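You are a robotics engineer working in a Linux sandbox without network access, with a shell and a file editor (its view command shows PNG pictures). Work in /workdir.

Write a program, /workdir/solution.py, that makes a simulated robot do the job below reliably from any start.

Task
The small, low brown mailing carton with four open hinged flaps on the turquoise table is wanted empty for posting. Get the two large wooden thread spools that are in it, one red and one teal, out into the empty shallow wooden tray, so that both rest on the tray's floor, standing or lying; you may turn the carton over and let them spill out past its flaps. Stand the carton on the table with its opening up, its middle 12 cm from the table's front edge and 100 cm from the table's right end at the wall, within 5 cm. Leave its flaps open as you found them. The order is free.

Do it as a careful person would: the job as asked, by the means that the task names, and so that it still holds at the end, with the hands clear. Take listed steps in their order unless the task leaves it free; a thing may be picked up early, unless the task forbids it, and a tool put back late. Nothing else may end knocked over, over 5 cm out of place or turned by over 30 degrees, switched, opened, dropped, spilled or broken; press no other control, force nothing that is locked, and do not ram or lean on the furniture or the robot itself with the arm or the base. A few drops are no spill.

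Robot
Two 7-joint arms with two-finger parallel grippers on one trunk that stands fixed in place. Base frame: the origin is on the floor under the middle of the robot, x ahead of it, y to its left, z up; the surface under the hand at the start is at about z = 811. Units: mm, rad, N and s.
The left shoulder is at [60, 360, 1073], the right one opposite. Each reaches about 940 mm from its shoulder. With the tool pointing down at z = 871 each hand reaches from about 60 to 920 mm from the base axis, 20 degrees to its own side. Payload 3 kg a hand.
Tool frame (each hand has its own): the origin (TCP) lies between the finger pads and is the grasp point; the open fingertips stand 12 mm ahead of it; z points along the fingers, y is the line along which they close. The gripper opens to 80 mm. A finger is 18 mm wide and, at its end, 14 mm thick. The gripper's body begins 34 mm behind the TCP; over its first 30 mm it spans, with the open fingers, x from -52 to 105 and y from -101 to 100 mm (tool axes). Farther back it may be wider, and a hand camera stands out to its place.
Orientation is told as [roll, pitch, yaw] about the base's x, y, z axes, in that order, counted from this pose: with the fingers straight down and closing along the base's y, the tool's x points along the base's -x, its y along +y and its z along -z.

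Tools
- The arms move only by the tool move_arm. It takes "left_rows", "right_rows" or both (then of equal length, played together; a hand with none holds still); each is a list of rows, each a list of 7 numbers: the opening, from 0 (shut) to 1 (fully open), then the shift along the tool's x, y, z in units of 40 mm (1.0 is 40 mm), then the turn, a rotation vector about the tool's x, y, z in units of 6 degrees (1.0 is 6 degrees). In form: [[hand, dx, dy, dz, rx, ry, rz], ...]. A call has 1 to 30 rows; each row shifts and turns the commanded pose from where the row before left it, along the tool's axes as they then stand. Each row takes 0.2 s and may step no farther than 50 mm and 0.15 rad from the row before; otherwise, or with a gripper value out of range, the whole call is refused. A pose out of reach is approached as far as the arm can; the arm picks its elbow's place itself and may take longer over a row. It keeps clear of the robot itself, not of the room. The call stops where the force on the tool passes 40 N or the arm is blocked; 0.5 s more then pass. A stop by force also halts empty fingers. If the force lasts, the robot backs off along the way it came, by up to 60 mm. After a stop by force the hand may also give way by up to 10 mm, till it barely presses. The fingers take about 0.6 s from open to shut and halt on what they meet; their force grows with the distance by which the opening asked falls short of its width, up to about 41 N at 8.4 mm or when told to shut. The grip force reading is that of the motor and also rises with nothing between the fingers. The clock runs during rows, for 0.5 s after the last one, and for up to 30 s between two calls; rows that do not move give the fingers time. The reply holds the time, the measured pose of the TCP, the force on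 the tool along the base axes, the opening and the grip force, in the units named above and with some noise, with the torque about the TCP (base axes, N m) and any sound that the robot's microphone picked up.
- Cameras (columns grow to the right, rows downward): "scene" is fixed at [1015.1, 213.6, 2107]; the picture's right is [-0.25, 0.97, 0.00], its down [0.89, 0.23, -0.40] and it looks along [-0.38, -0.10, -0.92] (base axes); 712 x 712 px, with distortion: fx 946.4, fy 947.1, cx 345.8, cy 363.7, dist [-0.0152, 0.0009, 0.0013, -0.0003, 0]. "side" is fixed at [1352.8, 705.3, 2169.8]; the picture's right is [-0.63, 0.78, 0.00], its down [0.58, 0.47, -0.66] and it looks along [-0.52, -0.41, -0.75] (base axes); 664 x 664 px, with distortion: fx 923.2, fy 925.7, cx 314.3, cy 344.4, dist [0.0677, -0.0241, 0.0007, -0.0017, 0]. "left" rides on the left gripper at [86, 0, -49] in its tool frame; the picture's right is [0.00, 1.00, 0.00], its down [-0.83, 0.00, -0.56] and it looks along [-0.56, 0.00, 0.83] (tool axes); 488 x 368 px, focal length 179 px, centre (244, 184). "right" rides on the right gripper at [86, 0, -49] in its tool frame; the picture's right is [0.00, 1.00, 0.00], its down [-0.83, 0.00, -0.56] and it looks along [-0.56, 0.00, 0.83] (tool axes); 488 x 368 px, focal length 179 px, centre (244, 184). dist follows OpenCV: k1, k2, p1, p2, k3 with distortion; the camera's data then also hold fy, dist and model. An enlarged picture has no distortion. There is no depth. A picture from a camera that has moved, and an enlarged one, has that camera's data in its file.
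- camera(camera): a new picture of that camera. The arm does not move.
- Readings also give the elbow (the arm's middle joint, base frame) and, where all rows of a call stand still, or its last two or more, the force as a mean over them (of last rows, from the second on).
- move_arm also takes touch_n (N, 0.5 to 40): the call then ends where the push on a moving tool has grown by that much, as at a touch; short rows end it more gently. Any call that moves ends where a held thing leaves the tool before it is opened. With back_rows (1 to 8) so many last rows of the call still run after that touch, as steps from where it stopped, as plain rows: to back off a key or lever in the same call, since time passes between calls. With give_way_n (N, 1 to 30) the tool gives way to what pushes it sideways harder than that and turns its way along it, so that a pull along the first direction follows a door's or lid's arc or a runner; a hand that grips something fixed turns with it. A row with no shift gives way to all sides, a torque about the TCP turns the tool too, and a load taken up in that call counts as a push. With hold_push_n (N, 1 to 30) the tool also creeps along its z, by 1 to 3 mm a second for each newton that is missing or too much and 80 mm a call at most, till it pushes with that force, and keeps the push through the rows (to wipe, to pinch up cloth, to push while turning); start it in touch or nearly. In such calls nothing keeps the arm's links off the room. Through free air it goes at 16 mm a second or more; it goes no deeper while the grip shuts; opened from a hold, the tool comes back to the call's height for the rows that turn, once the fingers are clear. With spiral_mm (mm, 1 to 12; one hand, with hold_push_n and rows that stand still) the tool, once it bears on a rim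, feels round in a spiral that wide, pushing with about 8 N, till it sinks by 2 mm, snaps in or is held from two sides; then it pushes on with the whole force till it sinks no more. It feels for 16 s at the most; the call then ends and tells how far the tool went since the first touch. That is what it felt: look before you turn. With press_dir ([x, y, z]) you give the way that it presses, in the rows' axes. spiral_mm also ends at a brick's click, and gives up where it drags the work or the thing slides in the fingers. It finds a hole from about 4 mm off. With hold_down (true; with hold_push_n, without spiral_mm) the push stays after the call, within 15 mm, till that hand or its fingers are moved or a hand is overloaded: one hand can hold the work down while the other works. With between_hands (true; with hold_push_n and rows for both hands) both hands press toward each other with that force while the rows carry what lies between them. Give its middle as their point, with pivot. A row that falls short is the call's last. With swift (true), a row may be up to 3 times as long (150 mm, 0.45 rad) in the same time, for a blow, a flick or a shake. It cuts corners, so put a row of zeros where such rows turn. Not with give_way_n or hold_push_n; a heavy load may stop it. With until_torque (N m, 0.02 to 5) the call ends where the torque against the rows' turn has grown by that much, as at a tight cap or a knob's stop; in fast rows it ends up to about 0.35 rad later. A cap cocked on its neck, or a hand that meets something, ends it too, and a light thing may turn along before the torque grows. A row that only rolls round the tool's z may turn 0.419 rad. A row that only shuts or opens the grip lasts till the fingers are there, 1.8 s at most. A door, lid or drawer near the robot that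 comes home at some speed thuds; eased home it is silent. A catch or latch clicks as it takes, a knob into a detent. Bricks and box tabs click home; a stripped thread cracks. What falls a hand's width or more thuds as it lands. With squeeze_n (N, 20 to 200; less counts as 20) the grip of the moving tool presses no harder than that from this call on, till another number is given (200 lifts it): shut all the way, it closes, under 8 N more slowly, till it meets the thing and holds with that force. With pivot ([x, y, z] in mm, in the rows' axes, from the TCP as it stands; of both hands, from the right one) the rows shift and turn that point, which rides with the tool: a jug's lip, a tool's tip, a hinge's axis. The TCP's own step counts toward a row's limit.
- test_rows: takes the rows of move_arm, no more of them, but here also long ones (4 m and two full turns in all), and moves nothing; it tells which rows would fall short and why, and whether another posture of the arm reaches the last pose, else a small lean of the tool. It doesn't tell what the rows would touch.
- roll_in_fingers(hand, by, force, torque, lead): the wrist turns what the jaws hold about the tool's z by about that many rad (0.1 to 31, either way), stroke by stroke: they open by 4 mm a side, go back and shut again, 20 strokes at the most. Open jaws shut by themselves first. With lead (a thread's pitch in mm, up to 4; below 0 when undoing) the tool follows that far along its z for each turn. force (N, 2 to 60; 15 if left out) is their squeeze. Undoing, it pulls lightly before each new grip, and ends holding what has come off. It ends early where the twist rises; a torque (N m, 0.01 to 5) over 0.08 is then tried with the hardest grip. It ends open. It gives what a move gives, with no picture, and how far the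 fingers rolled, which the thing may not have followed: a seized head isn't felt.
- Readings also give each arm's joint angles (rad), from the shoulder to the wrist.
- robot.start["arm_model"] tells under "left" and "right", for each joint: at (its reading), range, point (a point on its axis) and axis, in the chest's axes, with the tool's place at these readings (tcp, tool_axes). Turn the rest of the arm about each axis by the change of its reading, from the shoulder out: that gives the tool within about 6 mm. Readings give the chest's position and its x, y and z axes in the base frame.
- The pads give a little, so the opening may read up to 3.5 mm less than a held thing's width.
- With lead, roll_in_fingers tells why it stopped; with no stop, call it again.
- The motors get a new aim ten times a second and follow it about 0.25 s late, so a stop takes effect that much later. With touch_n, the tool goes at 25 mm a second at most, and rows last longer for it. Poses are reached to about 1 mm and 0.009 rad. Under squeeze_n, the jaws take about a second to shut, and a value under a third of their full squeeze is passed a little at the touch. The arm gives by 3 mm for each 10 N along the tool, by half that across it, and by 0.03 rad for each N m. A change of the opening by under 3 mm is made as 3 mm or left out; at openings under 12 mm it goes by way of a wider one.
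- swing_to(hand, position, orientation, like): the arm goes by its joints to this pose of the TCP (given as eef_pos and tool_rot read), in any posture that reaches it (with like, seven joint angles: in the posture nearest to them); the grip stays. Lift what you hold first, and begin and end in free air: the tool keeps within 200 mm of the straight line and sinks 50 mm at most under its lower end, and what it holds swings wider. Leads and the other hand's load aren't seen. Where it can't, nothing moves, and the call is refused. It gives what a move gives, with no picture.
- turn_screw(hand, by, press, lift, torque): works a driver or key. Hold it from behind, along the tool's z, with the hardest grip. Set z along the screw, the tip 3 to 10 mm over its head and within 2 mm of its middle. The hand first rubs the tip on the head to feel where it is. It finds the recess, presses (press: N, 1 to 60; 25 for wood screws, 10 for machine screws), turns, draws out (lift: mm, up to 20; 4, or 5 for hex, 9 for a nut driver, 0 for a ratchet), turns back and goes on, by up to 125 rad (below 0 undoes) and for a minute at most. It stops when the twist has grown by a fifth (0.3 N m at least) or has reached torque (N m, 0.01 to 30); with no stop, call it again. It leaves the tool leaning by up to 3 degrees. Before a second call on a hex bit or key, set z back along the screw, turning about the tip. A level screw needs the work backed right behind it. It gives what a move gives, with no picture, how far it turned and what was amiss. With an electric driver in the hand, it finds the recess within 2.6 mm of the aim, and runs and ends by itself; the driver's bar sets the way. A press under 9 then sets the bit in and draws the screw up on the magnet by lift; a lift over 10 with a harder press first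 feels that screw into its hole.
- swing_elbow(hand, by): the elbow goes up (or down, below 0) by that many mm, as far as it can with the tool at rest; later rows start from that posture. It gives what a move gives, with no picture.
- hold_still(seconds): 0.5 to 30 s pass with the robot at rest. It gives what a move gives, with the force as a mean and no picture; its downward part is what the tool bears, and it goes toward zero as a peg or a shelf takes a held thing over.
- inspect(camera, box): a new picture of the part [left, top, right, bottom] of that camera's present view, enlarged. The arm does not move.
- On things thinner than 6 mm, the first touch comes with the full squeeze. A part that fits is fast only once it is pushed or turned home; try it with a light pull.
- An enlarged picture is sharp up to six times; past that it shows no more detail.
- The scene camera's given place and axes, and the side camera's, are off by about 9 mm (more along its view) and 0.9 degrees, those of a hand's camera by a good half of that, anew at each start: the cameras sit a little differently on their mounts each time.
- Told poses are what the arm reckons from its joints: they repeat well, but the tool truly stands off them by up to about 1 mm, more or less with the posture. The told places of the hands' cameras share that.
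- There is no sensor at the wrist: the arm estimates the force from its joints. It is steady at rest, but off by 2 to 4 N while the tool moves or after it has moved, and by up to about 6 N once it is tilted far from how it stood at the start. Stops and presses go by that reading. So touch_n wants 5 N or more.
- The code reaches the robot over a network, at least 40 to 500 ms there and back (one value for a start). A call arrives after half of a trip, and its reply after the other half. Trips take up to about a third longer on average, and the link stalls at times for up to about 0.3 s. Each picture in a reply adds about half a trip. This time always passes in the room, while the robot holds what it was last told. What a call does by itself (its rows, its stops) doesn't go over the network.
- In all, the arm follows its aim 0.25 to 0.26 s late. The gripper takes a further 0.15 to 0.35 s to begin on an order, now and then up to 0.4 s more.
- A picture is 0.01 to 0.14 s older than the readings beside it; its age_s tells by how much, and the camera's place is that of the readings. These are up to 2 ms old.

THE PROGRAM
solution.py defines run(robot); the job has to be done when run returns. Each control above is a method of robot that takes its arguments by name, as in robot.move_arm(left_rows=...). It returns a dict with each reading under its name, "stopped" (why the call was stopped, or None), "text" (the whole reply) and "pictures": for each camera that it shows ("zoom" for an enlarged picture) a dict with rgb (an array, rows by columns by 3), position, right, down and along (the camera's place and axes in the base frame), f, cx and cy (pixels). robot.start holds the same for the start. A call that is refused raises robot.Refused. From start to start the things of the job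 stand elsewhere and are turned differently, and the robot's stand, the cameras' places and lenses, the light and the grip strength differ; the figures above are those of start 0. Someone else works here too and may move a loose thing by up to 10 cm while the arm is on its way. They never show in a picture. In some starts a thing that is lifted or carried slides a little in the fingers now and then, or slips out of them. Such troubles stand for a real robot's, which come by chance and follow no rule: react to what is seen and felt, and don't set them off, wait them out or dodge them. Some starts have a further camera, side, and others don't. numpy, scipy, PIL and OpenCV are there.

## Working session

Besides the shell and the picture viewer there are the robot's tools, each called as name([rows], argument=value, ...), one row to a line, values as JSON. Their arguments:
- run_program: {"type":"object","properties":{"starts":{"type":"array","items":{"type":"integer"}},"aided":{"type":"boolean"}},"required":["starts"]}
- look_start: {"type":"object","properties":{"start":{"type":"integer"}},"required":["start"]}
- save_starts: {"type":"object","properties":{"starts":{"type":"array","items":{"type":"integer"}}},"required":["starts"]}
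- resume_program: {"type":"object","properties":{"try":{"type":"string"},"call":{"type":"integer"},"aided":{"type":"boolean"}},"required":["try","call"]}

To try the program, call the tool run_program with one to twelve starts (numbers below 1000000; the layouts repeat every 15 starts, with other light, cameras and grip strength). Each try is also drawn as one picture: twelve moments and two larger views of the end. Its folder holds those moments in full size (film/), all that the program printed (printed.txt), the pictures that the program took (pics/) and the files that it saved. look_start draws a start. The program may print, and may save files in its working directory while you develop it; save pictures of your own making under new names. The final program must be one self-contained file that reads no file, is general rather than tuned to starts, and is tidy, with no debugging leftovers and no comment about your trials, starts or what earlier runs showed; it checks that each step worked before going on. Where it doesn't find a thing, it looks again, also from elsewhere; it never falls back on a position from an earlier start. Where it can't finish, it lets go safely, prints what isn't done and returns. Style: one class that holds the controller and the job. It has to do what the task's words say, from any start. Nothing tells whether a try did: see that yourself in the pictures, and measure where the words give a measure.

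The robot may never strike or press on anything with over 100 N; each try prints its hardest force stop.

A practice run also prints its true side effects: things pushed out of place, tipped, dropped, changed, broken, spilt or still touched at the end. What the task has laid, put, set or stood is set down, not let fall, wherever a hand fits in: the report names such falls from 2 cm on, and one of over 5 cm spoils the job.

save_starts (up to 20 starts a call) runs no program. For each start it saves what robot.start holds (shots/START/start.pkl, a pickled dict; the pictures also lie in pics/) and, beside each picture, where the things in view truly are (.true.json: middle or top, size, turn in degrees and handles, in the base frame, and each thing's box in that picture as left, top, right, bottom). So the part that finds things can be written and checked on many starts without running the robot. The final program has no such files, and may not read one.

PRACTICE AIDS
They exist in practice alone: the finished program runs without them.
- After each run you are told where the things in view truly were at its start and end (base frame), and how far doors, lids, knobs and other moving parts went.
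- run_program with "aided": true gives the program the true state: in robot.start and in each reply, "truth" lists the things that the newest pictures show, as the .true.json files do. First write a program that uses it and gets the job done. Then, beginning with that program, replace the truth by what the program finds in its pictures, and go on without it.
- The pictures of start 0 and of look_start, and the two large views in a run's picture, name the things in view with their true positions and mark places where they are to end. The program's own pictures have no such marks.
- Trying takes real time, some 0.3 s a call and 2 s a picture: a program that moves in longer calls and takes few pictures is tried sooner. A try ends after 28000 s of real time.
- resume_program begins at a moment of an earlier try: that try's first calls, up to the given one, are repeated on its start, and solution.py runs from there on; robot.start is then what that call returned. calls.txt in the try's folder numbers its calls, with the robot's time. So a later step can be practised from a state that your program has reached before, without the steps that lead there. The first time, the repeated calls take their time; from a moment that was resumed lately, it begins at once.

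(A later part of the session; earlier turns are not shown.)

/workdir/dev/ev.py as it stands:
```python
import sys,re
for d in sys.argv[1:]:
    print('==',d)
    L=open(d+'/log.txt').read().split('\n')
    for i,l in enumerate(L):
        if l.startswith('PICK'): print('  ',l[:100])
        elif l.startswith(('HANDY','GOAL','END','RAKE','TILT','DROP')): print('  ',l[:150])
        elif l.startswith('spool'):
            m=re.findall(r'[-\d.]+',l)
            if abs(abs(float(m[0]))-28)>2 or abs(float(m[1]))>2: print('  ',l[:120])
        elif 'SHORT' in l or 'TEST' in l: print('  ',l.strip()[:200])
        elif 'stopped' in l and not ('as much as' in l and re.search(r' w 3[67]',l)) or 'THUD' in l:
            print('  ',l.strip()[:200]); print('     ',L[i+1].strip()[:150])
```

run_program(starts=[1,2,3,4,5,6,7,8], aided=true)

```text
start 1: the program ran to its end; ended at 85 s after 39 calls; force stops 0; side effects: none; picture: runs/010_start1/film.png
truly, at the start (base frame, mm): large wooden thread spool middle [605.0, 31.0, 843.0], turned -2.0 degrees; wool tray top [615.0, -270.0, 816.0], turned -90.0 degrees; large wooden thread spool middle [603.0, -25.0, 843.0], turned -2.0 degrees; mailing carton middle [604.0, 3.0, 859.0], turned -2.0 degrees; turquoise table top top [840.0, -100.0, 811.0], turned -90.0 degrees; mailing carton back flap middle [607.0, 103.0, 948.0], turned to 110.0 degrees (shut 0.0, open 170.0); white carton front flap middle [825.0, -346.0, 1042.0], turned to 62.0 degrees (shut 0.0, open 170.0); mailing carton front flap middle [600.0, -123.0, 919.0], turned to 165.2 degrees (shut 0.0, open 170.0); mailing carton left flap middle [470.0, 7.0, 943.0], turned to 110.0 degrees (shut 0.0, open 170.0); cream sewing machine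 pattern dial middle [779.0, 142.0, 991.0], turned to 0.0 degrees (shut 0.0, open 90.0); mailing carton right flap middle [738.0, -1.0, 943.0], turned to 110.0 degrees (shut 0.0, open 170.0); wool tray middle [615.0, -270.0, 836.0], turned -90.0 degrees; small plastic thread spool middle [840.0, 225.0, 1072.0], turned -11.0 degrees; white carton left flap middle [915.0, -257.0, 984.0], turned to -0.0 degrees (shut 0.0, open 170.0); cream sewing machine stitch length dial middle [779.0, 142.0, 916.0], turned to 90.0 degrees (shut 0.0, open 180.0); cream sewing machine handwheel middle [840.0, 80.0, 991.0], turned to 0.0 degrees (shut 0.0, open 360.0)
truly, at the end (base frame, mm): large wooden thread spool middle [611.0, -355.0, 844.0], turned 139.0 degrees; wool tray top [615.0, -270.0, 816.0], turned -90.0 degrees; large wooden thread spool middle [616.0, -270.0, 844.0], turned -1.0 degrees; mailing carton middle [598.0, 198.0, 859.0], turned -2.0 degrees; turquoise table top top [840.0, -100.0, 811.0], turned -90.0 degrees; mailing carton left flap middle [464.0, 204.0, 943.0], turned to 110.0 degrees (shut 0.0, open 170.0); mailing carton back flap middle [602.0, 298.0, 948.0], turned to 110.0 degrees (shut 0.0, open 170.0); mailing carton front flap middle [593.0, 73.0, 919.0], turned to 165.3 degrees (shut 0.0, open 170.0); mailing carton right flap middle [732.0, 193.0, 943.0], turned to 110.0 degrees (shut 0.0, open 170.0); cream sewing machine pattern dial middle [779.0, 142.0, 991.0], turned to 0.0 degrees (shut 0.0, open 90.0); cream sewing machine stitch length dial middle [779.0, 142.0, 916.0], turned to 90.0 degrees (shut 0.0, open 180.0); cream sewing machine power switch middle [751.0, 115.0, 837.0], turned to -0.0 degrees (shut 0.0, open 40.0); cream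 sewing machine start button middle [795.0, 382.0, 1011.0], slid to -0.0 (shut 0.0, open 4.0); ovenware carton front flap middle [709.0, 626.0, 1079.0], turned to -0.0 degrees (shut 0.0, open 170.0); small plastic thread spool middle [840.0, 225.0, 1072.0], turned -11.0 degrees; cream sewing machine bobbin cover middle [772.0, 365.0, 862.0], slid to 0.0 (shut 0.0, open 40.0)
truly, parts that move: mailing carton back flap turns from 0 (shut) to 170 (open) degrees: 110 at the start, 110 to 110 on the way, 110 at the end; white carton front flap turns from 0 (shut) to 170 (open) degrees: 62 at the start, 62 to 62 on the way, 62 at the end; mailing carton front flap turns from 0 (shut) to 170 (open) degrees: 165.2 at the start, 165.2 to 165.3 on the way, 165.3 at the end; mailing carton left flap turns from 0 (shut) to 170 (open) degrees: 110 at the start, 109.8 to 110 on the way, 110 at the end; cream sewing machine pattern dial turns from 0 (shut) to 90 (open) degrees: 0 at the start, 0 to 0 on the way, 0 at the end; mailing carton right flap turns from 0 (shut) to 170 (open) degrees: 110 at the start, 110 to 110 on the way, 110 at the end; white carton left flap turns from 0 (shut) to 170 (open) degrees: -0 at the start, -0 to -0 on the way, -0 at the end; cream sewing machine stitch length dial turns from 0 (shut) to 180 (open) degrees: 90 at the start, 90 to 90 on the way, 90 at the end

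start 2: the program ran to its end; ended at 105 s after 49 calls; force stops 0; side effects: none; picture: runs/010_start2/film.png
truly, at the start (base frame, mm): large wooden thread spool middle [668.0, 136.0, 843.0], turned -90.0 degrees; wool tray top [665.0, -220.0, 816.0], turned -90.0 degrees; large wooden thread spool middle [612.0, 136.0, 843.0], turned -90.0 degrees; mailing carton middle [640.0, 136.0, 859.0], turned -90.0 degrees; turquoise table top top [890.0, -50.0, 811.0], turned -90.0 degrees; mailing carton left flap middle [640.0, 270.0, 943.0], turned to 110.0 degrees (shut 0.0, open 170.0); mailing carton right flap middle [640.0, 1.0, 943.0], turned to 110.0 degrees (shut 0.0, open 170.0); wool tray middle [665.0, -220.0, 836.0], turned -90.0 degrees; white carton front flap middle [875.0, -296.0, 1042.0], turned to 62.0 degrees (shut 0.0, open 170.0); mailing carton front flap middle [514.0, 136.0, 919.0], turned to 165.2 degrees (shut 0.0, open 170.0); cream sewing machine start button middle [845.0, 432.0, 1011.0], slid to -0.0 (shut 0.0, open 4.0); mailing carton back flap middle [740.0, 136.0, 948.0], turned to 110.0 degrees (shut 0.0, open 170.0); cream sewing machine pattern dial middle [829.0, 192.0, 991.0], turned to 0.0 degrees (shut 0.0, open 90.0); small plastic thread spool middle [890.0, 275.0, 1072.0], turned -11.0 degrees; cream sewing machine foot lifter middle [848.0, 465.0, 986.0], turned to 0.0 degrees (shut 0.0, open 55.0); white carton left flap middle [965.0, -207.0, 984.0], turned to -0.0 degrees (shut 0.0, open 170.0)
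truly, at the end (base frame, mm): large wooden thread spool middle [662.0, -304.0, 844.0], turned 162.0 degrees; large wooden thread spool middle [664.0, -220.0, 844.0], turned -101.0 degrees; mailing carton middle [659.0, 250.0, 859.0], turned -90.0 degrees; turquoise table top top [890.0, -50.0, 811.0], turned -90.0 degrees; mailing carton right flap middle [659.0, 115.0, 943.0], turned to 110.1 degrees (shut 0.0, open 170.0); cream sewing machine pattern dial middle [829.0, 192.0, 991.0], turned to 0.0 degrees (shut 0.0, open 90.0); mailing carton back flap middle [759.0, 250.0, 948.0], turned to 110.0 degrees (shut 0.0, open 170.0); cream sewing machine stitch length dial middle [829.0, 192.0, 916.0], turned to 90.0 degrees (shut 0.0, open 180.0); cream sewing machine handwheel middle [890.0, 130.0, 991.0], turned to 0.0 degrees (shut 0.0, open 360.0); mailing carton front flap middle [533.0, 250.0, 918.0], turned to 167.7 degrees (shut 0.0, open 170.0); cream sewing machine power switch middle [801.0, 165.0, 837.0], turned to -0.0 degrees (shut 0.0, open 40.0); quilt block middle [850.0, 40.0, 813.0], turned -90.0 degrees; small plastic thread spool middle [890.0, 275.0, 1072.0], turned -11.0 degrees; mailing carton left flap middle [659.0, 384.0, 943.0], turned to 110.0 degrees (shut 0.0, open 170.0); cream sewing machine middle [890.0, 310.0, 935.0], turned -90.0 degrees; quilt block middle [848.0, -82.0, 813.0], turned -86.0 degrees
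truly, parts that move: mailing carton left flap turns from 0 (shut) to 170 (open) degrees: 110 at the start, 110 to 110 on the way, 110 at the end; mailing carton right flap turns from 0 (shut) to 170 (open) degrees: 110 at the start, 109.9 to 110.1 on the way, 110.1 at the end; white carton front flap turns from 0 (shut) to 170 (open) degrees: 62 at the start, 62 to 62 on the way, 62 at the end; mailing carton front flap turns from 0 (shut) to 170 (open) degrees: 165.2 at the start, 165.2 to 167.7 on the way, 167.7 at the end; cream sewing machine start button slides from 0 (shut) to 4 (open) mm: -0 at the start, -0 to -0 on the way, -0 at the end; mailing carton back flap turns from 0 (shut) to 170 (open) degrees: 110 at the start, 110 to 110 on the way, 110 at the end; cream sewing machine pattern dial turns from 0 (shut) to 90 (open) degrees: 0 at the start, 0 to 0 on the way, 0 at the end; cream sewing machine foot lifter turns from 0 (shut) to 55 (open) degrees: 0 at the start, 0 to 0 on the way, 0 at the end

start 3: the program ran to its end; ended at 74 s after 39 calls; force stops 0; side effects: none; picture: runs/010_start3/film.png
truly, at the start (base frame, mm): large wooden thread spool middle [578.0, 123.0, 843.0], turned -92.0 degrees; wool tray top [565.0, -220.0, 816.0], turned -90.0 degrees; large wooden thread spool middle [522.0, 125.0, 843.0], turned -92.0 degrees; mailing carton middle [550.0, 124.0, 859.0], turned -92.0 degrees; turquoise table top top [790.0, -50.0, 811.0], turned -90.0 degrees; mailing carton left flap middle [555.0, 258.0, 943.0], turned to 110.0 degrees (shut 0.0, open 170.0); white carton front flap middle [775.0, -296.0, 1042.0], turned to 62.0 degrees (shut 0.0, open 170.0); mailing carton right flap middle [545.0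, -10.0, 943.0], turned to 110.0 degrees (shut 0.0, open 170.0); cream sewing machine start button middle [745.0, 432.0, 1011.0], slid to -0.0 (shut 0.0, open 4.0); small plastic thread spool middle [790.0, 275.0, 1072.0], turned -11.0 degrees; cream sewing machine pattern dial middle [729.0, 192.0, 991.0], turned to 0.0 degrees (shut 0.0, open 90.0); wool tray middle [565.0, -220.0, 836.0], turned -90.0 degrees; cream sewing machine foot lifter middle [748.0, 465.0, 986.0], turned to 0.0 degrees (shut 0.0, open 55.0); mailing carton front flap middle [424.0, 129.0, 919.0], turned to 165.2 degrees (shut 0.0, open 170.0); white carton left flap middle [865.0, -207.0, 984.0], turned to -0.0 degrees (shut 0.0, open 170.0); mailing carton back flap middle [650.0, 120.0, 948.0], turned to 110.0 degrees (shut 0.0, open 170.0)
truly, at the end (base frame, mm): large wooden thread spool middle [561.0, -136.0, 844.0], turned 36.0 degrees; wool tray top [565.0, -220.0, 816.0], turned -90.0 degrees; large wooden thread spool middle [564.0, -221.0, 844.0], turned -91.0 degrees; mailing carton middle [557.0, 250.0, 859.0], turned -91.0 degrees; turquoise table top top [790.0, -50.0, 811.0], turned -90.0 degrees; mailing carton right flap middle [553.0, 115.0, 943.0], turned to 110.7 degrees (shut 0.0, open 170.0); cream sewing machine pattern dial middle [729.0, 192.0, 991.0], turned to 0.0 degrees (shut 0.0, open 90.0); mailing carton back flap middle [656.0, 247.0, 948.0], turned to 110.0 degrees (shut 0.0, open 170.0); cream sewing machine stitch length dial middle [729.0, 192.0, 916.0], turned to 90.0 degrees (shut 0.0, open 180.0); mailing carton front flap middle [431.0, 253.0, 919.0], turned to 165.4 degrees (shut 0.0, open 170.0); cream sewing machine handwheel middle [790.0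, 130.0, 991.0], turned to 0.0 degrees (shut 0.0, open 360.0); cream sewing machine power switch middle [701.0, 165.0, 837.0], turned to -0.0 degrees (shut 0.0, open 40.0); quilt block middle [750.0, 40.0, 813.0], turned -90.0 degrees; small plastic thread spool middle [790.0, 275.0, 1072.0], turned -11.0 degrees; mailing carton left flap middle [560.0, 384.0, 943.0], turned to 110.0 degrees (shut 0.0, open 170.0); cream sewing machine middle [790.0, 310.0, 935.0], turned -90.0 degrees
truly, parts that move: mailing carton left flap turns from 0 (shut) to 170 (open) degrees: 110 at the start, 110 to 110 on the way, 110 at the end; white carton front flap turns from 0 (shut) to 170 (open) degrees: 62 at the start, 62 to 62 on the way, 62 at the end; mailing carton right flap turns from 0 (shut) to 170 (open) degrees: 110 at the start, 109.8 to 110.7 on the way, 110.7 at the end; cream sewing machine start button slides from 0 (shut) to 4 (open) mm: -0 at the start, -0 to -0 on the way, -0 at the end; cream sewing machine pattern dial turns from 0 (shut) to 90 (open) degrees: 0 at the start, 0 to 0 on the way, 0 at the end; cream sewing machine foot lifter turns from 0 (shut) to 55 (open) degrees: 0 at the start, 0 to 0 on the way, 0 at the end; mailing carton front flap turns from 0 (shut) to 170 (open) degrees: 165.2 at the start, 165.2 to 165.4 on the way, 165.4 at the end; white carton left flap turns from 0 (shut) to 170 (open) degrees: -0 at the start, -0 to -0 on the way, -0 at the end

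start 4: the program ran to its end; ended at 111 s after 53 calls; force stops 0; side effects: none; picture: runs/010_start4/film.png
truly, at the start (base frame, mm): large wooden thread spool middle [688.0, 160.0, 843.0], turned -90.0 degrees; wool tray top [665.0, -170.0, 816.0], turned -90.0 degrees; large wooden thread spool middle [632.0, 160.0, 843.0], turned -90.0 degrees; mailing carton middle [660.0, 160.0, 859.0], turned -90.0 degrees; turquoise table top top [890.0, 0.0, 811.0], turned -90.0 degrees; mailing carton front flap middle [534.0, 160.0, 919.0], turned to 165.2 degrees (shut 0.0, open 170.0); mailing carton left flap middle [660.0, 294.0, 943.0], turned to 110.0 degrees (shut 0.0, open 170.0); mailing carton right flap middle [660.0, 25.0, 943.0], turned to 110.0 degrees (shut 0.0, open 170.0); white carton front flap middle [875.0, -246.0, 1042.0], turned to 62.0 degrees (shut 0.0, open 170.0); mailing carton back flap middle [760.0, 160.0, 948.0], turned to 110.0 degrees (shut 0.0, open 170.0); wool tray middle [665.0, -170.0, 836.0], turned -90.0 degrees; cream sewing machine pattern dial middle [829.0, 242.0, 991.0], turned to 0.0 degrees (shut 0.0, open 90.0); white carton left flap middle [965.0, -157.0, 984.0], turned to -0.0 degrees (shut 0.0, open 170.0); cream sewing machine stitch length dial middle [829.0, 242.0, 916.0], turned to 90.0 degrees (shut 0.0, open 180.0); cream sewing machine power switch middle [801.0, 215.0, 837.0], turned to -0.0 degrees (shut 0.0, open 40.0); quilt block middle [848.0, -32.0, 813.0], turned -86.0 degrees
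truly, at the end (base frame, mm): large wooden thread spool middle [680.0, 213.0, 843.0], turned -105.0 degrees; wool tray top [665.0, -170.0, 816.0], turned -90.0 degrees; large wooden thread spool middle [666.0, -157.0, 844.0], turned 90.0 degrees; mailing carton middle [659.0, 300.0, 859.0], turned -90.0 degrees; turquoise table top top [890.0, 0.0, 811.0], turned -90.0 degrees; mailing carton right flap middle [660.0, 186.0, 945.0], turned to 81.6 degrees (shut 0.0, open 170.0); mailing carton back flap middle [759.0, 301.0, 948.0], turned to 110.0 degrees (shut 0.0, open 170.0); cream sewing machine pattern dial middle [829.0, 242.0, 991.0], turned to 0.0 degrees (shut 0.0, open 90.0); mailing carton front flap middle [533.0, 299.0, 919.0], turned to 165.4 degrees (shut 0.0, open 170.0); cream sewing machine stitch length dial middle [829.0, 242.0, 916.0], turned to 90.0 degrees (shut 0.0, open 180.0); cream sewing machine handwheel middle [890.0, 180.0, 991.0], turned to 0.0 degrees (shut 0.0, open 360.0); cream sewing machine power switch middle [801.0, 215.0, 837.0], turned to -0.0 degrees (shut 0.0, open 40.0); mailing carton left flap middle [658.0, 435.0, 943.0], turned to 110.0 degrees (shut 0.0, open 170.0); small plastic thread spool middle [890.0, 325.0, 1072.0], turned -11.0 degrees; cream sewing machine middle [890.0, 360.0, 935.0], turned -90.0 degrees; quilt block middle [850.0, 90.0, 813.0], turned -90.0 degrees
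truly, parts that move: mailing carton front flap turns from 0 (shut) to 170 (open) degrees: 165.2 at the start, 165.2 to 165.4 on the way, 165.4 at the end; mailing carton left flap turns from 0 (shut) to 170 (open) degrees: 110 at the start, 110 to 110 on the way, 110 at the end; mailing carton right flap turns from 0 (shut) to 170 (open) degrees: 110 at the start, 81.1 to 110 on the way, 81.6 at the end; white carton front flap turns from 0 (shut) to 170 (open) degrees: 62 at the start, 62 to 62 on the way, 62 at the end; mailing carton back flap turns from 0 (shut) to 170 (open) degrees: 110 at the start, 110 to 110 on the way, 110 at the end; cream sewing machine pattern dial turns from 0 (shut) to 90 (open) degrees: 0 at the start, 0 to 0 on the way, 0 at the end; white carton left flap turns from 0 (shut) to 170 (open) degrees: -0 at the start, -0 to -0 on the way, -0 at the end; cream sewing machine stitch length dial turns from 0 (shut) to 180 (open) degrees: 90 at the start, 90 to 90 on the way, 90 at the end

start 5: the program ran to its end; ended at 126 s after 61 calls; force stops 0; side effects: none; picture: runs/010_start5/film.png
truly, at the start (base frame, mm): large wooden thread spool middle [642.0, 109.0, 843.0], turned 179.0 degrees; wool tray top [665.0, -220.0, 816.0], turned -90.0 degrees; large wooden thread spool middle [644.0, 165.0, 843.0], turned 179.0 degrees; mailing carton middle [643.0, 137.0, 859.0], turned 179.0 degrees; turquoise table top top [890.0, -50.0, 811.0], turned -90.0 degrees; mailing carton right flap middle [509.0, 140.0, 943.0], turned to 110.0 degrees (shut 0.0, open 170.0); mailing carton back flap middle [641.0, 37.0, 948.0], turned to 110.0 degrees (shut 0.0, open 170.0); mailing carton front flap middle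 [646.0, 263.0, 919.0], turned to 165.2 degrees (shut 0.0, open 170.0); wool tray middle [665.0, -220.0, 836.0], turned -90.0 degrees; white carton front flap middle [875.0, -296.0, 1042.0], turned to 62.0 degrees (shut 0.0, open 170.0); cream sewing machine start button middle [845.0, 432.0, 1011.0], slid to -0.0 (shut 0.0, open 4.0); cream sewing machine pattern dial middle [829.0, 192.0, 991.0], turned to 0.0 degrees (shut 0.0, open 90.0); small plastic thread spool middle [890.0, 275.0, 1072.0], turned -11.0 degrees; cream sewing machine foot lifter middle [848.0, 465.0, 986.0], turned to 0.0 degrees (shut 0.0, open 55.0); mailing carton left flap middle [777.0, 134.0, 943.0], turned to 110.0 degrees (shut 0.0, open 170.0); ovenware carton front flap middle [759.0, 676.0, 1079.0], turned to -0.0 degrees (shut 0.0, open 170.0)
truly, at the end (base frame, mm): large wooden thread spool middle [663.0, -214.0, 844.0], turned 142.0 degrees; wool tray top [665.0, -220.0, 816.0], turned -90.0 degrees; large wooden thread spool middle [644.0, 289.0, 833.0], turned -170.0 degrees; mailing carton middle [649.0, 248.0, 859.0], turned 179.0 degrees; turquoise table top top [890.0, -50.0, 811.0], turned -90.0 degrees; mailing carton right flap middle [513.0, 251.0, 942.0], turned to 112.9 degrees (shut 0.0, open 170.0); mailing carton back flap middle [646.0, 148.0, 948.0], turned to 110.2 degrees (shut 0.0, open 170.0); mailing carton front flap middle [652.0, 373.0, 919.0], turned to 165.4 degrees (shut 0.0, open 170.0); mailing carton left flap middle [783.0, 244.0, 943.0], turned to 110.1 degrees (shut 0.0, open 170.0); cream sewing machine pattern dial middle [829.0, 192.0, 991.0], turned to 0.0 degrees (shut 0.0, open 90.0); cream sewing machine power switch middle [801.0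, 165.0, 837.0], turned to -0.0 degrees (shut 0.0, open 40.0); cream sewing machine start button middle [845.0, 432.0, 1011.0], slid to -0.0 (shut 0.0, open 4.0); small plastic thread spool middle [890.0, 275.0, 1072.0], turned -11.0 degrees; cream sewing machine bobbin cover middle [823.0, 415.0, 862.0], slid to 0.0 (shut 0.0, open 40.0); cream sewing machine foot lifter middle [848.0, 465.0, 986.0], turned to 0.0 degrees (shut 0.0, open 55.0); cream sewing machine middle [890.0, 310.0, 935.0], turned -90.0 degrees
truly, parts that move: mailing carton right flap turns from 0 (shut) to 170 (open) degrees: 110 at the start, 110 to 113.5 on the way, 112.9 at the end; mailing carton back flap turns from 0 (shut) to 170 (open) degrees: 110 at the start, 110 to 110.2 on the way, 110.2 at the end; mailing carton front flap turns from 0 (shut) to 170 (open) degrees: 165.2 at the start, 165.2 to 165.4 on the way, 165.4 at the end; white carton front flap turns from 0 (shut) to 170 (open) degrees: 62 at the start, 62 to 62 on the way, 62 at the end; cream sewing machine start button slides from 0 (shut) to 4 (open) mm: -0 at the start, -0 to -0 on the way, -0 at the end; cream sewing machine pattern dial turns from 0 (shut) to 90 (open) degrees: 0 at the start, 0 to 0 on the way, 0 at the end; cream sewing machine foot lifter turns from 0 (shut) to 55 (open) degrees: 0 at the start, 0 to 0 on the way, 0 at the end; mailing carton left flap turns from 0 (shut) to 170 (open) degrees: 110 at the start, 110 to 110.1 on the way, 110.1 at the end

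start 6: the program ran to its end; ended at 76 s after 39 calls; force stops 0; side effects: none; picture: runs/010_start6/film.png
truly, at the start (base frame, mm): large wooden thread spool middle [638.0, 110.0, 843.0], turned -90.0 degrees; wool tray top [615.0, -220.0, 816.0], turned -90.0 degrees; large wooden thread spool middle [582.0, 110.0, 843.0], turned -90.0 degrees; mailing carton middle [610.0, 110.0, 859.0], turned -90.0 degrees; turquoise table top top [840.0, -50.0, 811.0], turned -90.0 degrees; white carton front flap middle [825.0, -296.0, 1042.0], turned to 62.0 degrees (shut 0.0, open 170.0); mailing carton left flap middle [610.0, 244.0, 943.0], turned to 110.0 degrees (shut 0.0, open 170.0); mailing carton front flap middle [484.0, 110.0, 919.0], turned to 165.2 degrees (shut 0.0, open 170.0); mailing carton right flap middle [610.0, -25.0, 943.0], turned to 110.0 degrees (shut 0.0, open 170.0); wool tray middle [615.0, -220.0, 836.0], turned -90.0 degrees; mailing carton back flap middle [710.0, 110.0, 948.0], turned to 110.0 degrees (shut 0.0, open 170.0); white carton left flap middle [915.0, -207.0, 984.0], turned to -0.0 degrees (shut 0.0, open 170.0); cream sewing machine pattern dial middle [779.0, 192.0, 991.0], turned to 0.0 degrees (shut 0.0, open 90.0); small plastic thread spool middle [840.0, 275.0, 1072.0], turned -11.0 degrees; cream sewing machine stitch length dial middle [779.0, 192.0, 916.0], turned to 90.0 degrees (shut 0.0, open 180.0); cream sewing machine start button middle [795.0, 432.0, 1011.0], slid to -0.0 (shut 0.0, open 4.0)
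truly, at the end (base frame, mm): large wooden thread spool middle [611.0, -304.0, 844.0], turned 162.0 degrees; wool tray top [615.0, -220.0, 816.0], turned -90.0 degrees; large wooden thread spool middle [616.0, -219.0, 844.0], turned -89.0 degrees; mailing carton middle [610.0, 251.0, 859.0], turned -90.0 degrees; turquoise table top top [840.0, -50.0, 811.0], turned -90.0 degrees; mailing carton right flap middle [610.0, 117.0, 943.0], turned to 110.0 degrees (shut 0.0, open 170.0); cream sewing machine pattern dial middle [779.0, 192.0, 991.0], turned to 0.0 degrees (shut 0.0, open 90.0); mailing carton back flap middle [709.0, 251.0, 948.0], turned to 110.0 degrees (shut 0.0, open 170.0); cream sewing machine stitch length dial middle [779.0, 192.0, 916.0], turned to 90.0 degrees (shut 0.0, open 180.0); mailing carton front flap middle [484.0, 251.0, 919.0], turned to 165.3 degrees (shut 0.0, open 170.0); cream sewing machine handwheel middle [840.0, 130.0, 991.0], turned to 0.0 degrees (shut 0.0, open 360.0); cream sewing machine power switch middle [751.0, 165.0, 837.0], turned to -0.0 degrees (shut 0.0, open 40.0); quilt block middle [800.0, 40.0, 813.0], turned -90.0 degrees; small plastic thread spool middle [840.0, 275.0, 1072.0], turned -11.0 degrees; mailing carton left flap middle [610.0, 386.0, 943.0], turned to 110.0 degrees (shut 0.0, open 170.0); cream sewing machine middle [840.0, 310.0, 935.0], turned -90.0 degrees
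truly, parts that move: white carton front flap turns from 0 (shut) to 170 (open) degrees: 62 at the start, 62 to 62 on the way, 62 at the end; mailing carton left flap turns from 0 (shut) to 170 (open) degrees: 110 at the start, 110 to 110 on the way, 110 at the end; mailing carton front flap turns from 0 (shut) to 170 (open) degrees: 165.2 at the start, 165.2 to 165.3 on the way, 165.3 at the end; mailing carton right flap turns from 0 (shut) to 170 (open) degrees: 110 at the start, 110 to 110.1 on the way, 110 at the end; mailing carton back flap turns from 0 (shut) to 170 (open) degrees: 110 at the start, 110 to 110 on the way, 110 at the end; white carton left flap turns from 0 (shut) to 170 (open) degrees: -0 at the start, -0 to -0 on the way, -0 at the end; cream sewing machine pattern dial turns from 0 (shut) to 90 (open) degrees: 0 at the start, 0 to 0 on the way, 0 at the end; cream sewing machine stitch length dial turns from 0 (shut) to 180 (open) degrees: 90 at the start, 90 to 90 on the way, 90 at the end

start 7: the program ran to its end; ended at 121 s after 62 calls; force stops 0; side effects: none; picture: runs/010_start7/film.png
truly, at the start (base frame, mm): large wooden thread spool middle [688.0, 110.0, 843.0], turned -90.0 degrees; wool tray top [665.0, -220.0, 816.0], turned -90.0 degrees; large wooden thread spool middle [632.0, 110.0, 843.0], turned -90.0 degrees; mailing carton middle [660.0, 110.0, 859.0], turned -90.0 degrees; turquoise table top top [890.0, -50.0, 811.0], turned -90.0 degrees; mailing carton right flap middle [660.0, -25.0, 943.0], turned to 110.0 degrees (shut 0.0, open 170.0); mailing carton left flap middle [660.0, 244.0, 943.0], turned to 110.0 degrees (shut 0.0, open 170.0); mailing carton front flap middle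 [534.0, 110.0, 919.0], turned to 165.2 degrees (shut 0.0, open 170.0); white carton front flap middle [875.0, -296.0, 1042.0], turned to 62.0 degrees (shut 0.0, open 170.0); wool tray middle [665.0, -220.0, 836.0], turned -90.0 degrees; mailing carton back flap middle [760.0, 110.0, 948.0], turned to 110.0 degrees (shut 0.0, open 170.0); white carton left flap middle [965.0, -207.0, 984.0], turned to -0.0 degrees (shut 0.0, open 170.0); cream sewing machine pattern dial middle [829.0, 192.0, 991.0], turned to 0.0 degrees (shut 0.0, open 90.0); small plastic thread spool middle [890.0, 275.0, 1072.0], turned -11.0 degrees; cream sewing machine start button middle [845.0, 432.0, 1011.0], slid to -0.0 (shut 0.0, open 4.0); cream sewing machine stitch length dial middle [829.0, 192.0, 916.0], turned to 90.0 degrees (shut 0.0, open 180.0)
truly, at the end (base frame, mm): large wooden thread spool middle [671.0, 328.0, 833.0], turned -7.0 degrees; wool tray top [665.0, -220.0, 816.0], turned -90.0 degrees; large wooden thread spool middle [670.0, -227.0, 844.0], turned -93.0 degrees; mailing carton middle [658.0, 250.0, 859.0], turned -90.0 degrees; turquoise table top top [890.0, -50.0, 811.0], turned -90.0 degrees; mailing carton right flap middle [659.0, 115.0, 943.0], turned to 110.3 degrees (shut 0.0, open 170.0); cream sewing machine pattern dial middle [829.0, 192.0, 991.0], turned to 0.0 degrees (shut 0.0, open 90.0); mailing carton back flap middle [758.0, 250.0, 948.0], turned to 110.1 degrees (shut 0.0, open 170.0); cream sewing machine stitch length dial middle [829.0, 192.0, 916.0], turned to 90.0 degrees (shut 0.0, open 180.0); cream sewing machine handwheel middle [890.0, 130.0, 991.0], turned to 0.0 degrees (shut 0.0, open 360.0); mailing carton front flap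 middle [532.0, 249.0, 916.0], turned to 170.0 degrees (shut 0.0, open 170.0); cream sewing machine power switch middle [801.0, 165.0, 837.0], turned to -0.0 degrees (shut 0.0, open 40.0); quilt block middle [850.0, 40.0, 813.0], turned -90.0 degrees; small plastic thread spool middle [890.0, 275.0, 1072.0], turned -11.0 degrees; mailing carton left flap middle [658.0, 384.0, 943.0], turned to 110.1 degrees (shut 0.0, open 170.0); cream sewing machine middle [890.0, 310.0, 935.0], turned -90.0 degrees
truly, parts that move: mailing carton right flap turns from 0 (shut) to 170 (open) degrees: 110 at the start, 109.9 to 110.5 on the way, 110.3 at the end; mailing carton left flap turns from 0 (shut) to 170 (open) degrees: 110 at the start, 110 to 110.1 on the way, 110.1 at the end; mailing carton front flap turns from 0 (shut) to 170 (open) degrees: 165.2 at the start, 165.2 to 170 on the way, 170 at the end; white carton front flap turns from 0 (shut) to 170 (open) degrees: 62 at the start, 62 to 62 on the way, 62 at the end; mailing carton back flap turns from 0 (shut) to 170 (open) degrees: 110 at the start, 110 to 110.1 on the way, 110.1 at the end; white carton left flap turns from 0 (shut) to 170 (open) degrees: -0 at the start, -0 to -0 on the way, -0 at the end; cream sewing machine pattern dial turns from 0 (shut) to 90 (open) degrees: 0 at the start, 0 to 0 on the way, 0 at the end; cream sewing machine start button slides from 0 (shut) to 4 (open) mm: -0 at the start, -0 to -0 on the way, -0 at the end

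start 8: the program ran to its end; ended at 77 s after 39 calls; force stops 0; side effects: none; picture: runs/010_start8/film.png
truly, at the start (base frame, mm): large wooden thread spool middle [688.0, 60.0, 843.0], turned -90.0 degrees; wool tray top [665.0, -270.0, 816.0], turned -90.0 degrees; large wooden thread spool middle [632.0, 60.0, 843.0], turned -90.0 degrees; mailing carton middle [660.0, 60.0, 859.0], turned -90.0 degrees; turquoise table top top [890.0, -100.0, 811.0], turned -90.0 degrees; mailing carton left flap middle [660.0, 194.0, 943.0], turned to 110.0 degrees (shut 0.0, open 170.0); mailing carton right flap middle [660.0, -75.0, 943.0], turned to 110.0 degrees (shut 0.0, open 170.0); white carton front flap middle [875.0, -346.0, 1042.0], turned to 62.0 degrees (shut 0.0, open 170.0); mailing carton front flap middle [534.0, 60.0, 919.0], turned to 165.2 degrees (shut 0.0, open 170.0); wool tray middle [665.0, -270.0, 836.0], turned -90.0 degrees; cream sewing machine pattern dial middle [829.0, 142.0, 991.0], turned to 0.0 degrees (shut 0.0, open 90.0); mailing carton back flap middle [760.0, 60.0, 948.0], turned to 110.0 degrees (shut 0.0, open 170.0); white carton left flap middle [965.0, -257.0, 984.0], turned to -0.0 degrees (shut 0.0, open 170.0); small plastic thread spool middle [890.0, 225.0, 1072.0], turned -11.0 degrees; cream sewing machine start button middle [845.0, 382.0, 1011.0], slid to -0.0 (shut 0.0, open 4.0); cream sewing machine stitch length dial middle [829.0, 142.0, 916.0], turned to 90.0 degrees (shut 0.0, open 180.0)
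truly, at the end (base frame, mm): large wooden thread spool middle [666.0, -354.0, 844.0], turned -129.0 degrees; wool tray top [665.0, -270.0, 816.0], turned -90.0 degrees; large wooden thread spool middle [666.0, -270.0, 844.0], turned -91.0 degrees; mailing carton middle [660.0, 201.0, 859.0], turned -90.0 degrees; turquoise table top top [890.0, -100.0, 811.0], turned -90.0 degrees; mailing carton right flap middle [660.0, 67.0, 943.0], turned to 110.0 degrees (shut 0.0, open 170.0); cream sewing machine pattern dial middle [829.0, 142.0, 991.0], turned to 0.0 degrees (shut 0.0, open 90.0); mailing carton back flap middle [759.0, 201.0, 948.0], turned to 110.0 degrees (shut 0.0, open 170.0); cream sewing machine stitch length dial middle [829.0, 142.0, 916.0], turned to 90.0 degrees (shut 0.0, open 180.0); cream sewing machine handwheel middle [890.0, 80.0, 991.0], turned to 0.0 degrees (shut 0.0, open 360.0); mailing carton front flap middle [534.0, 201.0, 918.0], turned to 167.0 degrees (shut 0.0, open 170.0); cream sewing machine power switch middle [801.0, 115.0, 837.0], turned to -0.0 degrees (shut 0.0, open 40.0); quilt block middle [850.0, -10.0, 813.0], turned -90.0 degrees; small plastic thread spool middle [890.0, 225.0, 1072.0], turned -11.0 degrees; mailing carton left flap middle [659.0, 336.0, 943.0], turned to 110.0 degrees (shut 0.0, open 170.0); cream sewing machine middle [890.0, 260.0, 935.0], turned -90.0 degrees
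truly, parts that move: mailing carton left flap turns from 0 (shut) to 170 (open) degrees: 110 at the start, 110 to 110 on the way, 110 at the end; mailing carton right flap turns from 0 (shut) to 170 (open) degrees: 110 at the start, 109.9 to 110 on the way, 110 at the end; white carton front flap turns from 0 (shut) to 170 (open) degrees: 62 at the start, 62 to 62 on the way, 62 at the end; mailing carton front flap turns from 0 (shut) to 170 (open) degrees: 165.2 at the start, 165.2 to 167 on the way, 167 at the end; cream sewing machine pattern dial turns from 0 (shut) to 90 (open) degrees: 0 at the start, 0 to 0 on the way, 0 at the end; mailing carton back flap turns from 0 (shut) to 170 (open) degrees: 110 at the start, 110 to 110 on the way, 110 at the end; white carton left flap turns from 0 (shut) to 170 (open) degrees: -0 at the start, -0 to -0 on the way, -0 at the end; cream sewing machine start button slides from 0 (shut) to 4 (open) mm: -0 at the start, -0 to -0 on the way, -0 at the end
```

```bash
cd /workdir; python3 dev/ev.py runs/010*
```

```text
== runs/010_start1
   PICK [603. -25. 843.] [603.6 -25.6 852.1] [111.5  -1.   17.2] 77.27206239273045 7.2353515625
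   PICK [605.  31. 843.] [604.7  31.8 844.6] [-88.5  -0.8  34.1] 74.76650778088054 7.2720947265625
   GOAL True 610.0 200.0
   END [np.True_, np.True_] [598.  198.  -92.  165.3 110.  110.  110. ]
== runs/010_start2
   PICK [612. 136. 843.] [612.5 139.6 852.1] [-23.9  -3.   17.9] 71.5844203715248 7.269775390625
   go r [624.6 132.2 970.3] [-24.1  -2.9  17.7] err [ -7.7   5.5 -75.8] w 0.0 F [-0.6, 0.0, 0.7] t 20.0 stopped in row 5 (right hand): the held thing left the tool; the commanded pose is now the
      truth [[668, 136, 843, -90, 0], [630, 139, 843, -101, 0], 'C', [640, 136, 859, -90, 0], 165, 110, 110, 110]
   spool [10. -3. 32.] [0. 0. 1.] [  7.3   1.3 -32.9  -0.4  15.4] [  7.2   1.4 180.   -0.2  12.3] [  7.2   1.4 -33.   -0.6 
   PICK [630. 139. 843.] [628.9 138.8 850.1] [-32.9  -0.4  15.4] 69.30130476135271 7.31396484375
   PICK [668. 136. 843.] [668.6 134.1 845.2] [160.2   4.3  32.8] 73.46361089310525 7.237152099609375
   go r [ 660.7 -304.3  846.7] [54.4  0.1 32.6] err [-0.2  0.7 12.4] w 35.7 F [-1.7, 0.3, 1.2] t 83.6 stopped in row 1 (right hand): the force on the tool changed by as much as was asked; the
      truth [[662, -304, 844, 162, 0], [664, -220, 844, -101, 0], 'C', [640, 136, 859, -90, 0], 110]
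   GOAL True 660.0 250.0
   END [np.True_, np.True_] [ 659.   250.  -180.   167.7  110.1  110.   110. ]
== runs/010_start3
   PICK [522. 125. 843.] [521.4 124.4 852.1] [21.4 -0.9 17.2] 79.15040925468608 7.2198486328125
   PICK [578. 123. 843.] [579.1 122.9 845.4] [177.6  -0.5  34. ] 76.76231371161873 7.495361328125
   GOAL True 560.0 250.0
   END [np.True_, np.True_] [ 557.   250.  -181.   165.4  110.7  110.   110. ]
== runs/010_start4
   PICK [688. 160. 843.] [687.3 162.1 861. ] [213.8  -8.8  23.4] 75.25407762854071 7.04644775390625
   spool [-20.  88.  32.] [0. 0. 1.] [   -6.3 19585.1   236.6   -23.3   -12.1] [   -7.1 23192.7   236.8   -26.4   -12.8] [ 
   PICK [632. 160. 843.] [630.  163.4 865.4] [210.6  12.6  -1.2] 67.97229226632062 6.747489929199219
   go r [ 665.  -171.   869.8] [210.5   0.1  -1.2] err [-0.  -1.  16.8] w 39.6 F [0.6, -0.6, -0.7] t 44.5 stopped in row 1 (right hand): the force on the tool changed by as much as was asked; the
      truth [[680, 72, 843, -105, 0], [667, -174, 848, -90, 13], 'C', [660, 160, 859, -90, 0], 165, 110, 110]
   spool [-20.  88.  32.] [0. 0. 1.] [   -1.8 10728.6   153.6   -31.9    44.4] [   -6.8 20547.2   235.6   -26.4   -11.8] [ 
   spool [161. 167. 312.] [0. 0. 1.] [  -3.3 2600.5  194.9   -0.1    2.4] [  -3.4 2673.    68.1   -0.1    2.9] [  -3.6 2842
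   go r [661.4  11.8 984.7] [  0.  -20.3   0. ] err [ 1.4 -4.6 15.9] w 43.9 F [0.8, -1.2, 0.3] t 62.2 stopped in row 1 (right hand): the force on the tool changed by as much as was asked; the  THUD
      truth [[680, 72, 843, -105, 0], [656, 20, 839, 89, 0], 'C', [660, 160, 859, -90, 0], 165, 81, 110, 110]
   HANDY False
   spool [-20.  88.  32.] [0. 0. 1.] [   -9.3 61036.9   131.4     0.6    45. ] [  -10.3 72663.4   130.6     2.3    45. ] [ 
   spool [  4. 140.  28.] [0. 0. 1.] [  6.6  11.1  89.4  -0.7 -35. ] [  6.5  11.2  88.4  -3.8 -35. ] [  6.6  11.3  88.7  -4
   PICK [656.  20. 839.] [657.   16.5 856.4] [ 89.4  -0.7 -35. ] 61.4080459011138 6.6132049560546875
   go r [ 665.6 -161.1  861.3] [ 90.    0.1 -35. ] err [ 0.5 -1.1 11.9] w 35.6 F [-0.3, -1.2, 0.7] t 88.7 stopped in row 1 (right hand): the force on the tool changed by as much as was asked; the
      truth [[680, 72, 843, -105, 0], [666, -158, 844, 90, 1], 'C', [660, 160, 859, -90, 0], 165, 81, 110]
   spool [-20.  88.  32.] [0. 0. 1.] [   -9.2 59253.4   131.3    -0.1    45. ] [   -9.7 86469.1   -56.7    -6.9   -35. ] [ 
   GOAL True 660.0 300.0
   END [np.False_, np.True_] [ 659.   300.  -180.   165.4   81.6  110.   110. ]
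== runs/010_start5
   PICK [644. 165. 843.] [643.9 165.5 854.2] [-68.    1.1  16.4] 77.21419207470318 7.1219482421875
   go r [645.2 163.7 952.7] [-68.3   1.3  16.3] err [ -0.9   2.8 -95.5] w 0.0 F [0.5, -1.1, 2.3] t 19.0 stopped in row 5 (right hand): the held thing left the tool; the commanded pose is now the
      truth [[642, 109, 843, 179, 0], [640, 156, 843, -173, 0], 'C', [643, 137, 859, 179, 0], 165, 110, 110, 110]
   spool [18.9  3.3 32. ] [0. 0. 1.] [  7.3   1.7 -62.8   1.4  15.6] [  7.1   3.1 240.5   3.5  11.1] [  7.1   3.1 241.    3
   PICK [640. 156. 843.] [638.9 156.3 852.9] [-62.8   1.4  15.6] 76.09909334111325 7.26123046875
   go r [646.4 144.6 990.3] [-62.9   1.4  15.7] err [ -3.    4.9 -56.6] w 0.0 F [1.4, 0.4, 2.7] t 37.5 stopped in row 6 (right hand): the held thing left the tool; the commanded pose is now the
      truth [[642, 109, 843, 179, 0], [640, 179, 834, -170, 90], 'C', [643, 137, 859, 179, 0], 165, 110, 110, 110]
   spool [40.9  5.7 22. ] [-1.  -0.2 -0. ] [  -1.2 2752.2  107.8    0.5  -16.4] [  -1.2 2763.2  107.8    0.7  -16.2] [  -1.
   PICK [642. 109. 843.] [642.7 108.7 865.1] [243.4 -12.2  -1.6] 66.14932411112423 6.810791015625
   spool [-30.1 -53.5  32. ] [0. 0. 1.] [  6.7  11.6 238.1 -21.5   3.5] [  6.7  11.6 238.2 -21.5   3.5] [  6.6  11.6 238.3 
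   spool [40.9  5.7 22. ] [-1.  -0.2 -0. ] [  -1.3 2903.   107.4    1.8  -15.4] [  -1.4 2915.7  107.3    2.   -15.4] [  -1.
   PICK [696. 106. 843.] [690.6 109.2 860.7] [238.1 -21.5   3.5] 78.91627107846473 6.698795318603516
   spool [40.9  5.7 22. ] [-1.  -0.2 -0. ] [  -1.1 2004.9  -73.6    5.4   19.6] [  -1.1 2124.2  -72.2    4.5   19.6] [  -1.
   HANDY True
   spool [41.9  5.7 22. ] [-1.  -0.2 -0. ] [  0.9 712.5 -76.3   3.5  19.2] [  0.9 729.6 -75.5   4.1  19.6] [  0.8 792.2 -74
   GOAL True 660.0 250.0
   END [np.True_, np.False_] [649.  248.   89.  165.4 112.9 110.2 110.1]
== runs/010_start6
   PICK [582. 110. 843.] [581.3 109.5 852.1] [22.7 -0.9 17.3] 77.74051245516894 7.226318359375
   PICK [638. 110. 843.] [638.6 108.2 845.2] [160.5   4.2  32.9] 76.82743192311901 7.26080322265625
   go r [ 611.2 -304.8  845.9] [53.4 -0.2 32.9] err [-0.1 -0.4 11.6] w 35.6 F [1.2, -0.4, 1.4] t 55.9 stopped in row 1 (right hand): the force on the tool changed by as much as was asked; the
      truth [[611, -304, 844, 162, 1], [616, -219, 844, -89, 0], 'C', [610, 110, 859, -90, 0], 110]
   GOAL True 610.0 250.0
   END [np.True_, np.True_] [ 610.   251.  -180.   165.3  110.   110.   110. ]
== runs/010_start7
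   PICK [632. 110. 843.] [632.7 113.9 852.1] [-23.8  -3.5  18. ] 71.54952694070623 7.23486328125
   spool [ 33. -66.  32.] [0. 0. 1.] [  5.   48.  -12.8 -30.3  23.3] [  5.   48.3 -13.  -30.2  23.3] [  5.   49.2 -13.  -30
   PICK [688. 110. 843.] [688.6 108.1 845.1] [160.5   4.2  32.9] 75.20318094008101 7.244140625
   go r [684.  108.6 993.7] [160.5   3.9  32.8] err [  2.4  -1.1 -45.4] w 0.0 F [-2.0, -2.7, -1.3] t 37.2 stopped in row 7 (right hand): the held thing left the tool; the commanded pose is now the
      truth [[676, 119, 843, -91, 0], [627, 176, 843, -89, 0], 'C', [660, 110, 859, -90, 0], 170, 110, 110, 110]
   spool [-16.  -9.  32.] [0. 0. 1.] [  7.2   2.4 172.4   4.2  27.5] [  7.2   2.4 172.3   4.2  27.5] [  7.2   2.4 172.3   4
   spool [ 33. -66.  32.] [0. 0. 1.] [  5.6  27.  -20.4 -27.2  19.3] [  5.5  27.2 -20.5 -27.3  19.5] [  5.5  27.3 -20.4 -27
   PICK [676. 119. 843.] [676.8 115.9 845.4] [172.4   4.2  27.5] 79.40898442818315 7.236846923828125
   go r [660.5 115.5 988.1] [172.4   4.3  27.5] err [  5.4  -0.3 -51.3] w 0.0 F [-1.0, -0.7, 0.1] t 55.7 stopped in row 6 (right hand): the held thing left the tool; the commanded pose is now the
      truth [[667, 175, 833, -3, 90], [627, 176, 843, -89, 0], 'C', [660, 110, 859, -90, 0], 170, 110, 110, 110]
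   spool [ -7. -65.  22.] [ 1.  -0.1 -0. ] [  -3.3 8380.9  -30.1  -27.4   15.8] [  -3.4 8401.4  -36.2  -24.6   21.9] [  -3.
   spool [ 33. -66.  32.] [0. 0. 1.] [  6.9  12.6 218.8  23.9   9.1] [  6.8  12.6 218.6  24.    9.2] [  6.8  12.6 218.6  24
   PICK [627. 176. 843.] [633.4 167.7 856.2] [218.8  23.9   9.1] 79.8954261836553 6.862098693847656
   go r [ 665.3 -220.5  867.2] [213.5  -0.1   9.1] err [ 0.5 -0.4 18.8] w 40.3 F [-1.4, -1.8, 1.0] t 81.2 stopped in row 1 (right hand): the force on the tool changed by as much as was asked; the
      truth [[673, 188, 833, -7, 90], [667, -223, 847, -94, 10], 'C', [660, 110, 859, -90, 0], 110, 110]
   spool [-13. -78.  22.] [ 1.  -0.1 -0. ] [  -3.3 8825.5  -45.7  -28.4   26.3] [  -3.3 8825.9  -45.7  -28.4   26.2] [  -3.
   HANDY True
   spool [-14. -79.  22.] [ 1.  -0.1 -0. ] [  -3.5 9210.7  -46.   -28.9   26.2] [  -3.5 9226.9  -46.   -28.9   26.2] [  -3.
   GOAL True 660.0 250.0
   END [np.False_, np.True_] [ 658.   250.  -180.   170.   110.3  110.1  110.1]
== runs/010_start8
   PICK [632.  60. 843.] [631.4  60.5 852.1] [-23.5   1.2  17.1] 75.60987268265494 7.1185302734375
   PICK [688.  60. 843.] [688.7  58.4 847.3] [163.8   3.2  33.1] 76.95068104428276 6.850830078125
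   GOAL True 660.0 200.0
   END [np.True_, np.True_] [ 660.  201. -180.  167.  110.  110.  110.]
```

```bash
cd /workdir
sed -n 12,34p runs/010_start4/log.txt | cut -c1-170; grep -n "" runs/010_start4/calls.txt | sed -n 14,24p | tr '\n' ';'; echo; grep -n "" runs/010_start7/calls.txt | sed -n 24,46p | cut -d: -f2 | tr '\n' ';'
```

```text
      truth [[680, 72, 843, -105, 0], [632, 160, 843, -90, 0], 'C', [660, 160, 859, -90, 0], 165, 110, 110, 110]
  go r [ 685.2  161.  1054.9] [213.9  -8.8  23.3] err [-0.1  0.5  0.1] w 79.9 F [0.8, 0.0, 0.1] t 19.4  
  go r [ 500.3  -19.7 1149.7] [213.9   0.1  10.2] err [ 0.3  0.3 -0.3] w 79.9 F [1.8, 1.1, -2.0] t 21.6  
spool [-20.  88.  32.] [0. 0. 1.] [   -6.3 19585.1   236.6   -23.3   -12.1] [   -7.1 23192.7   236.8   -26.4   -12.8] [   -6.  29200.    132.8    -2.7    45. ]
spool [28. -0. 32.] [0. 0. 1.] [  6.7   7.9 210.6  12.6  -1.2] [  6.9   8.1 209.1  11.6  -0.7] [  6.9   9.8 203.4   6.1  -0.7]
PICK [632. 160. 843.] [630.  163.4 865.4] [210.6  12.6  -1.2] 67.97229226632062 6.747489929199219
  go r [ 651.8  132.  1059. ] [210.4  12.5  -1.4] err [-0.8 -0.6 -0.4] w 68.0 F [-0.4, -0.5, -1.1] t 25.9  
  go r [635.6 157.3 909.2] [210.5  12.4  -1.5] err [ 0.5  0.9 -0.3] w 68.0 F [-2.4, 0.2, -1.2] t 28.0  
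  go r [629.3 164.  865.4] [210.5  12.8  -1. ] err [-0.7  0.6  0. ] w 68.0 F [-0.6, -0.8, -0.3] t 32.2  
  go r [629.5 163.9 865.6] [211.   12.8  -1. ] err [ 0.2 -0.1  0.2] w 39.9 F [-0.6, -0.2, -0.5] t 34.1  
      truth [[680, 72, 843, -105, 0], [629, 165, 843, -89, 1], 'C', [660, 160, 859, -90, 0], 165, 110, 110, 110]
  go r [ 652.1  132.8 1058.8] [210.8  12.5  -1.2] err [-0.5  0.2 -0.6] w 39.9 F [0.9, 0.4, -1.0] t 36.4  
      truth [[680, 72, 843, -105, 0], [651, 134, 1036, -89, 1], 'C', [660, 160, 859, -90, 0], 165, 110, 110, 110]
  go r [ 664.2 -169.7 1057.5] [210.5   0.1  -1. ] err [-0.8  0.3 -0.5] w 39.9 F [0.0, -0.8, -1.3] t 40.2  
      truth [[680, 72, 843, -105, 0], [666, -173, 1035, -90, 13], 'C', [660, 160, 859, -90, 0], 165, 110, 110]
  go r [ 664.4 -171.1  890.5] [210.5   0.   -1.2] err [-0.6 -1.1  0.5] w 39.6 F [-0.5, -0.3, -0.3] t 42.5  
      truth [[680, 72, 843, -105, 0], [666, -174, 868, -90, 13], 'C', [660, 160, 859, -90, 0], 165, 110, 110]
  go r [ 665.  -171.   869.8] [210.5   0.1  -1.2] err [-0.  -1.  16.8] w 39.6 F [0.6, -0.6, -0.7] t 44.5 stopped in row 1 (right hand): the force on the tool changed by a
      truth [[680, 72, 843, -105, 0], [667, -174, 848, -90, 13], 'C', [660, 160, 859, -90, 0], 165, 110, 110]
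  go r [ 665.  -171.   869.8] [210.5   0.   -1.2] err [0. 0. 0.] w 63.7 F [0.6, -0.6, -0.4] t 45.8  
      truth [[680, 72, 843, -105, 0], [661, -164, 847, -88, 13], 'C', [660, 160, 859, -90, 0], 165, 110, 110]
  go r [ 664.3 -169.4 1057.9] [210.5   0.1  -1.2] err [-0.7  0.6 -0.1] w 63.7 F [1.4, -0.7, -2.0] t 47.5  
      truth [[680, 72, 843, -105, 0], [658, -159, 1032, -87, 5], 'C', [660, 160, 859, -90, 0], 165, 110, 110]
14:14 29.7 s hold_still;15:15 32.2 s move_arm;16:16 34.1 s move_arm;17:17 36.4 s move_arm;18:18 37.2 s test_rows;19:19 40.2 s move_arm;20:20 42.5 s move_arm;21:21 44.5 s move_arm;22:22 45.8 s move_arm;23:23 47.5 s move_arm;24:24 49.6 s move_arm;
24 47.7 s move_arm;25 49.4 s hold_still;26 51.9 s move_arm;27 53.6 s move_arm;28 55.7 s move_arm;29 57.2 s move_arm;30 59.3 s move_arm;31 61.6 s test_rows;32 64.1 s move_arm;33 66.2 s move_arm;34 67.9 s hold_still;35 70.5 s move_arm;36 72.3 s move_arm;37 74.8 s move_arm;38 75.5 s test_rows;39 77.9 s move_arm;40 79.4 s move_arm;41 81.2 s move_arm;42 82.5 s move_arm;43 84.2 s move_arm;44 86.3 s move_arm;45 87.8 s test_rows;46 94.6 s move_arm;
```

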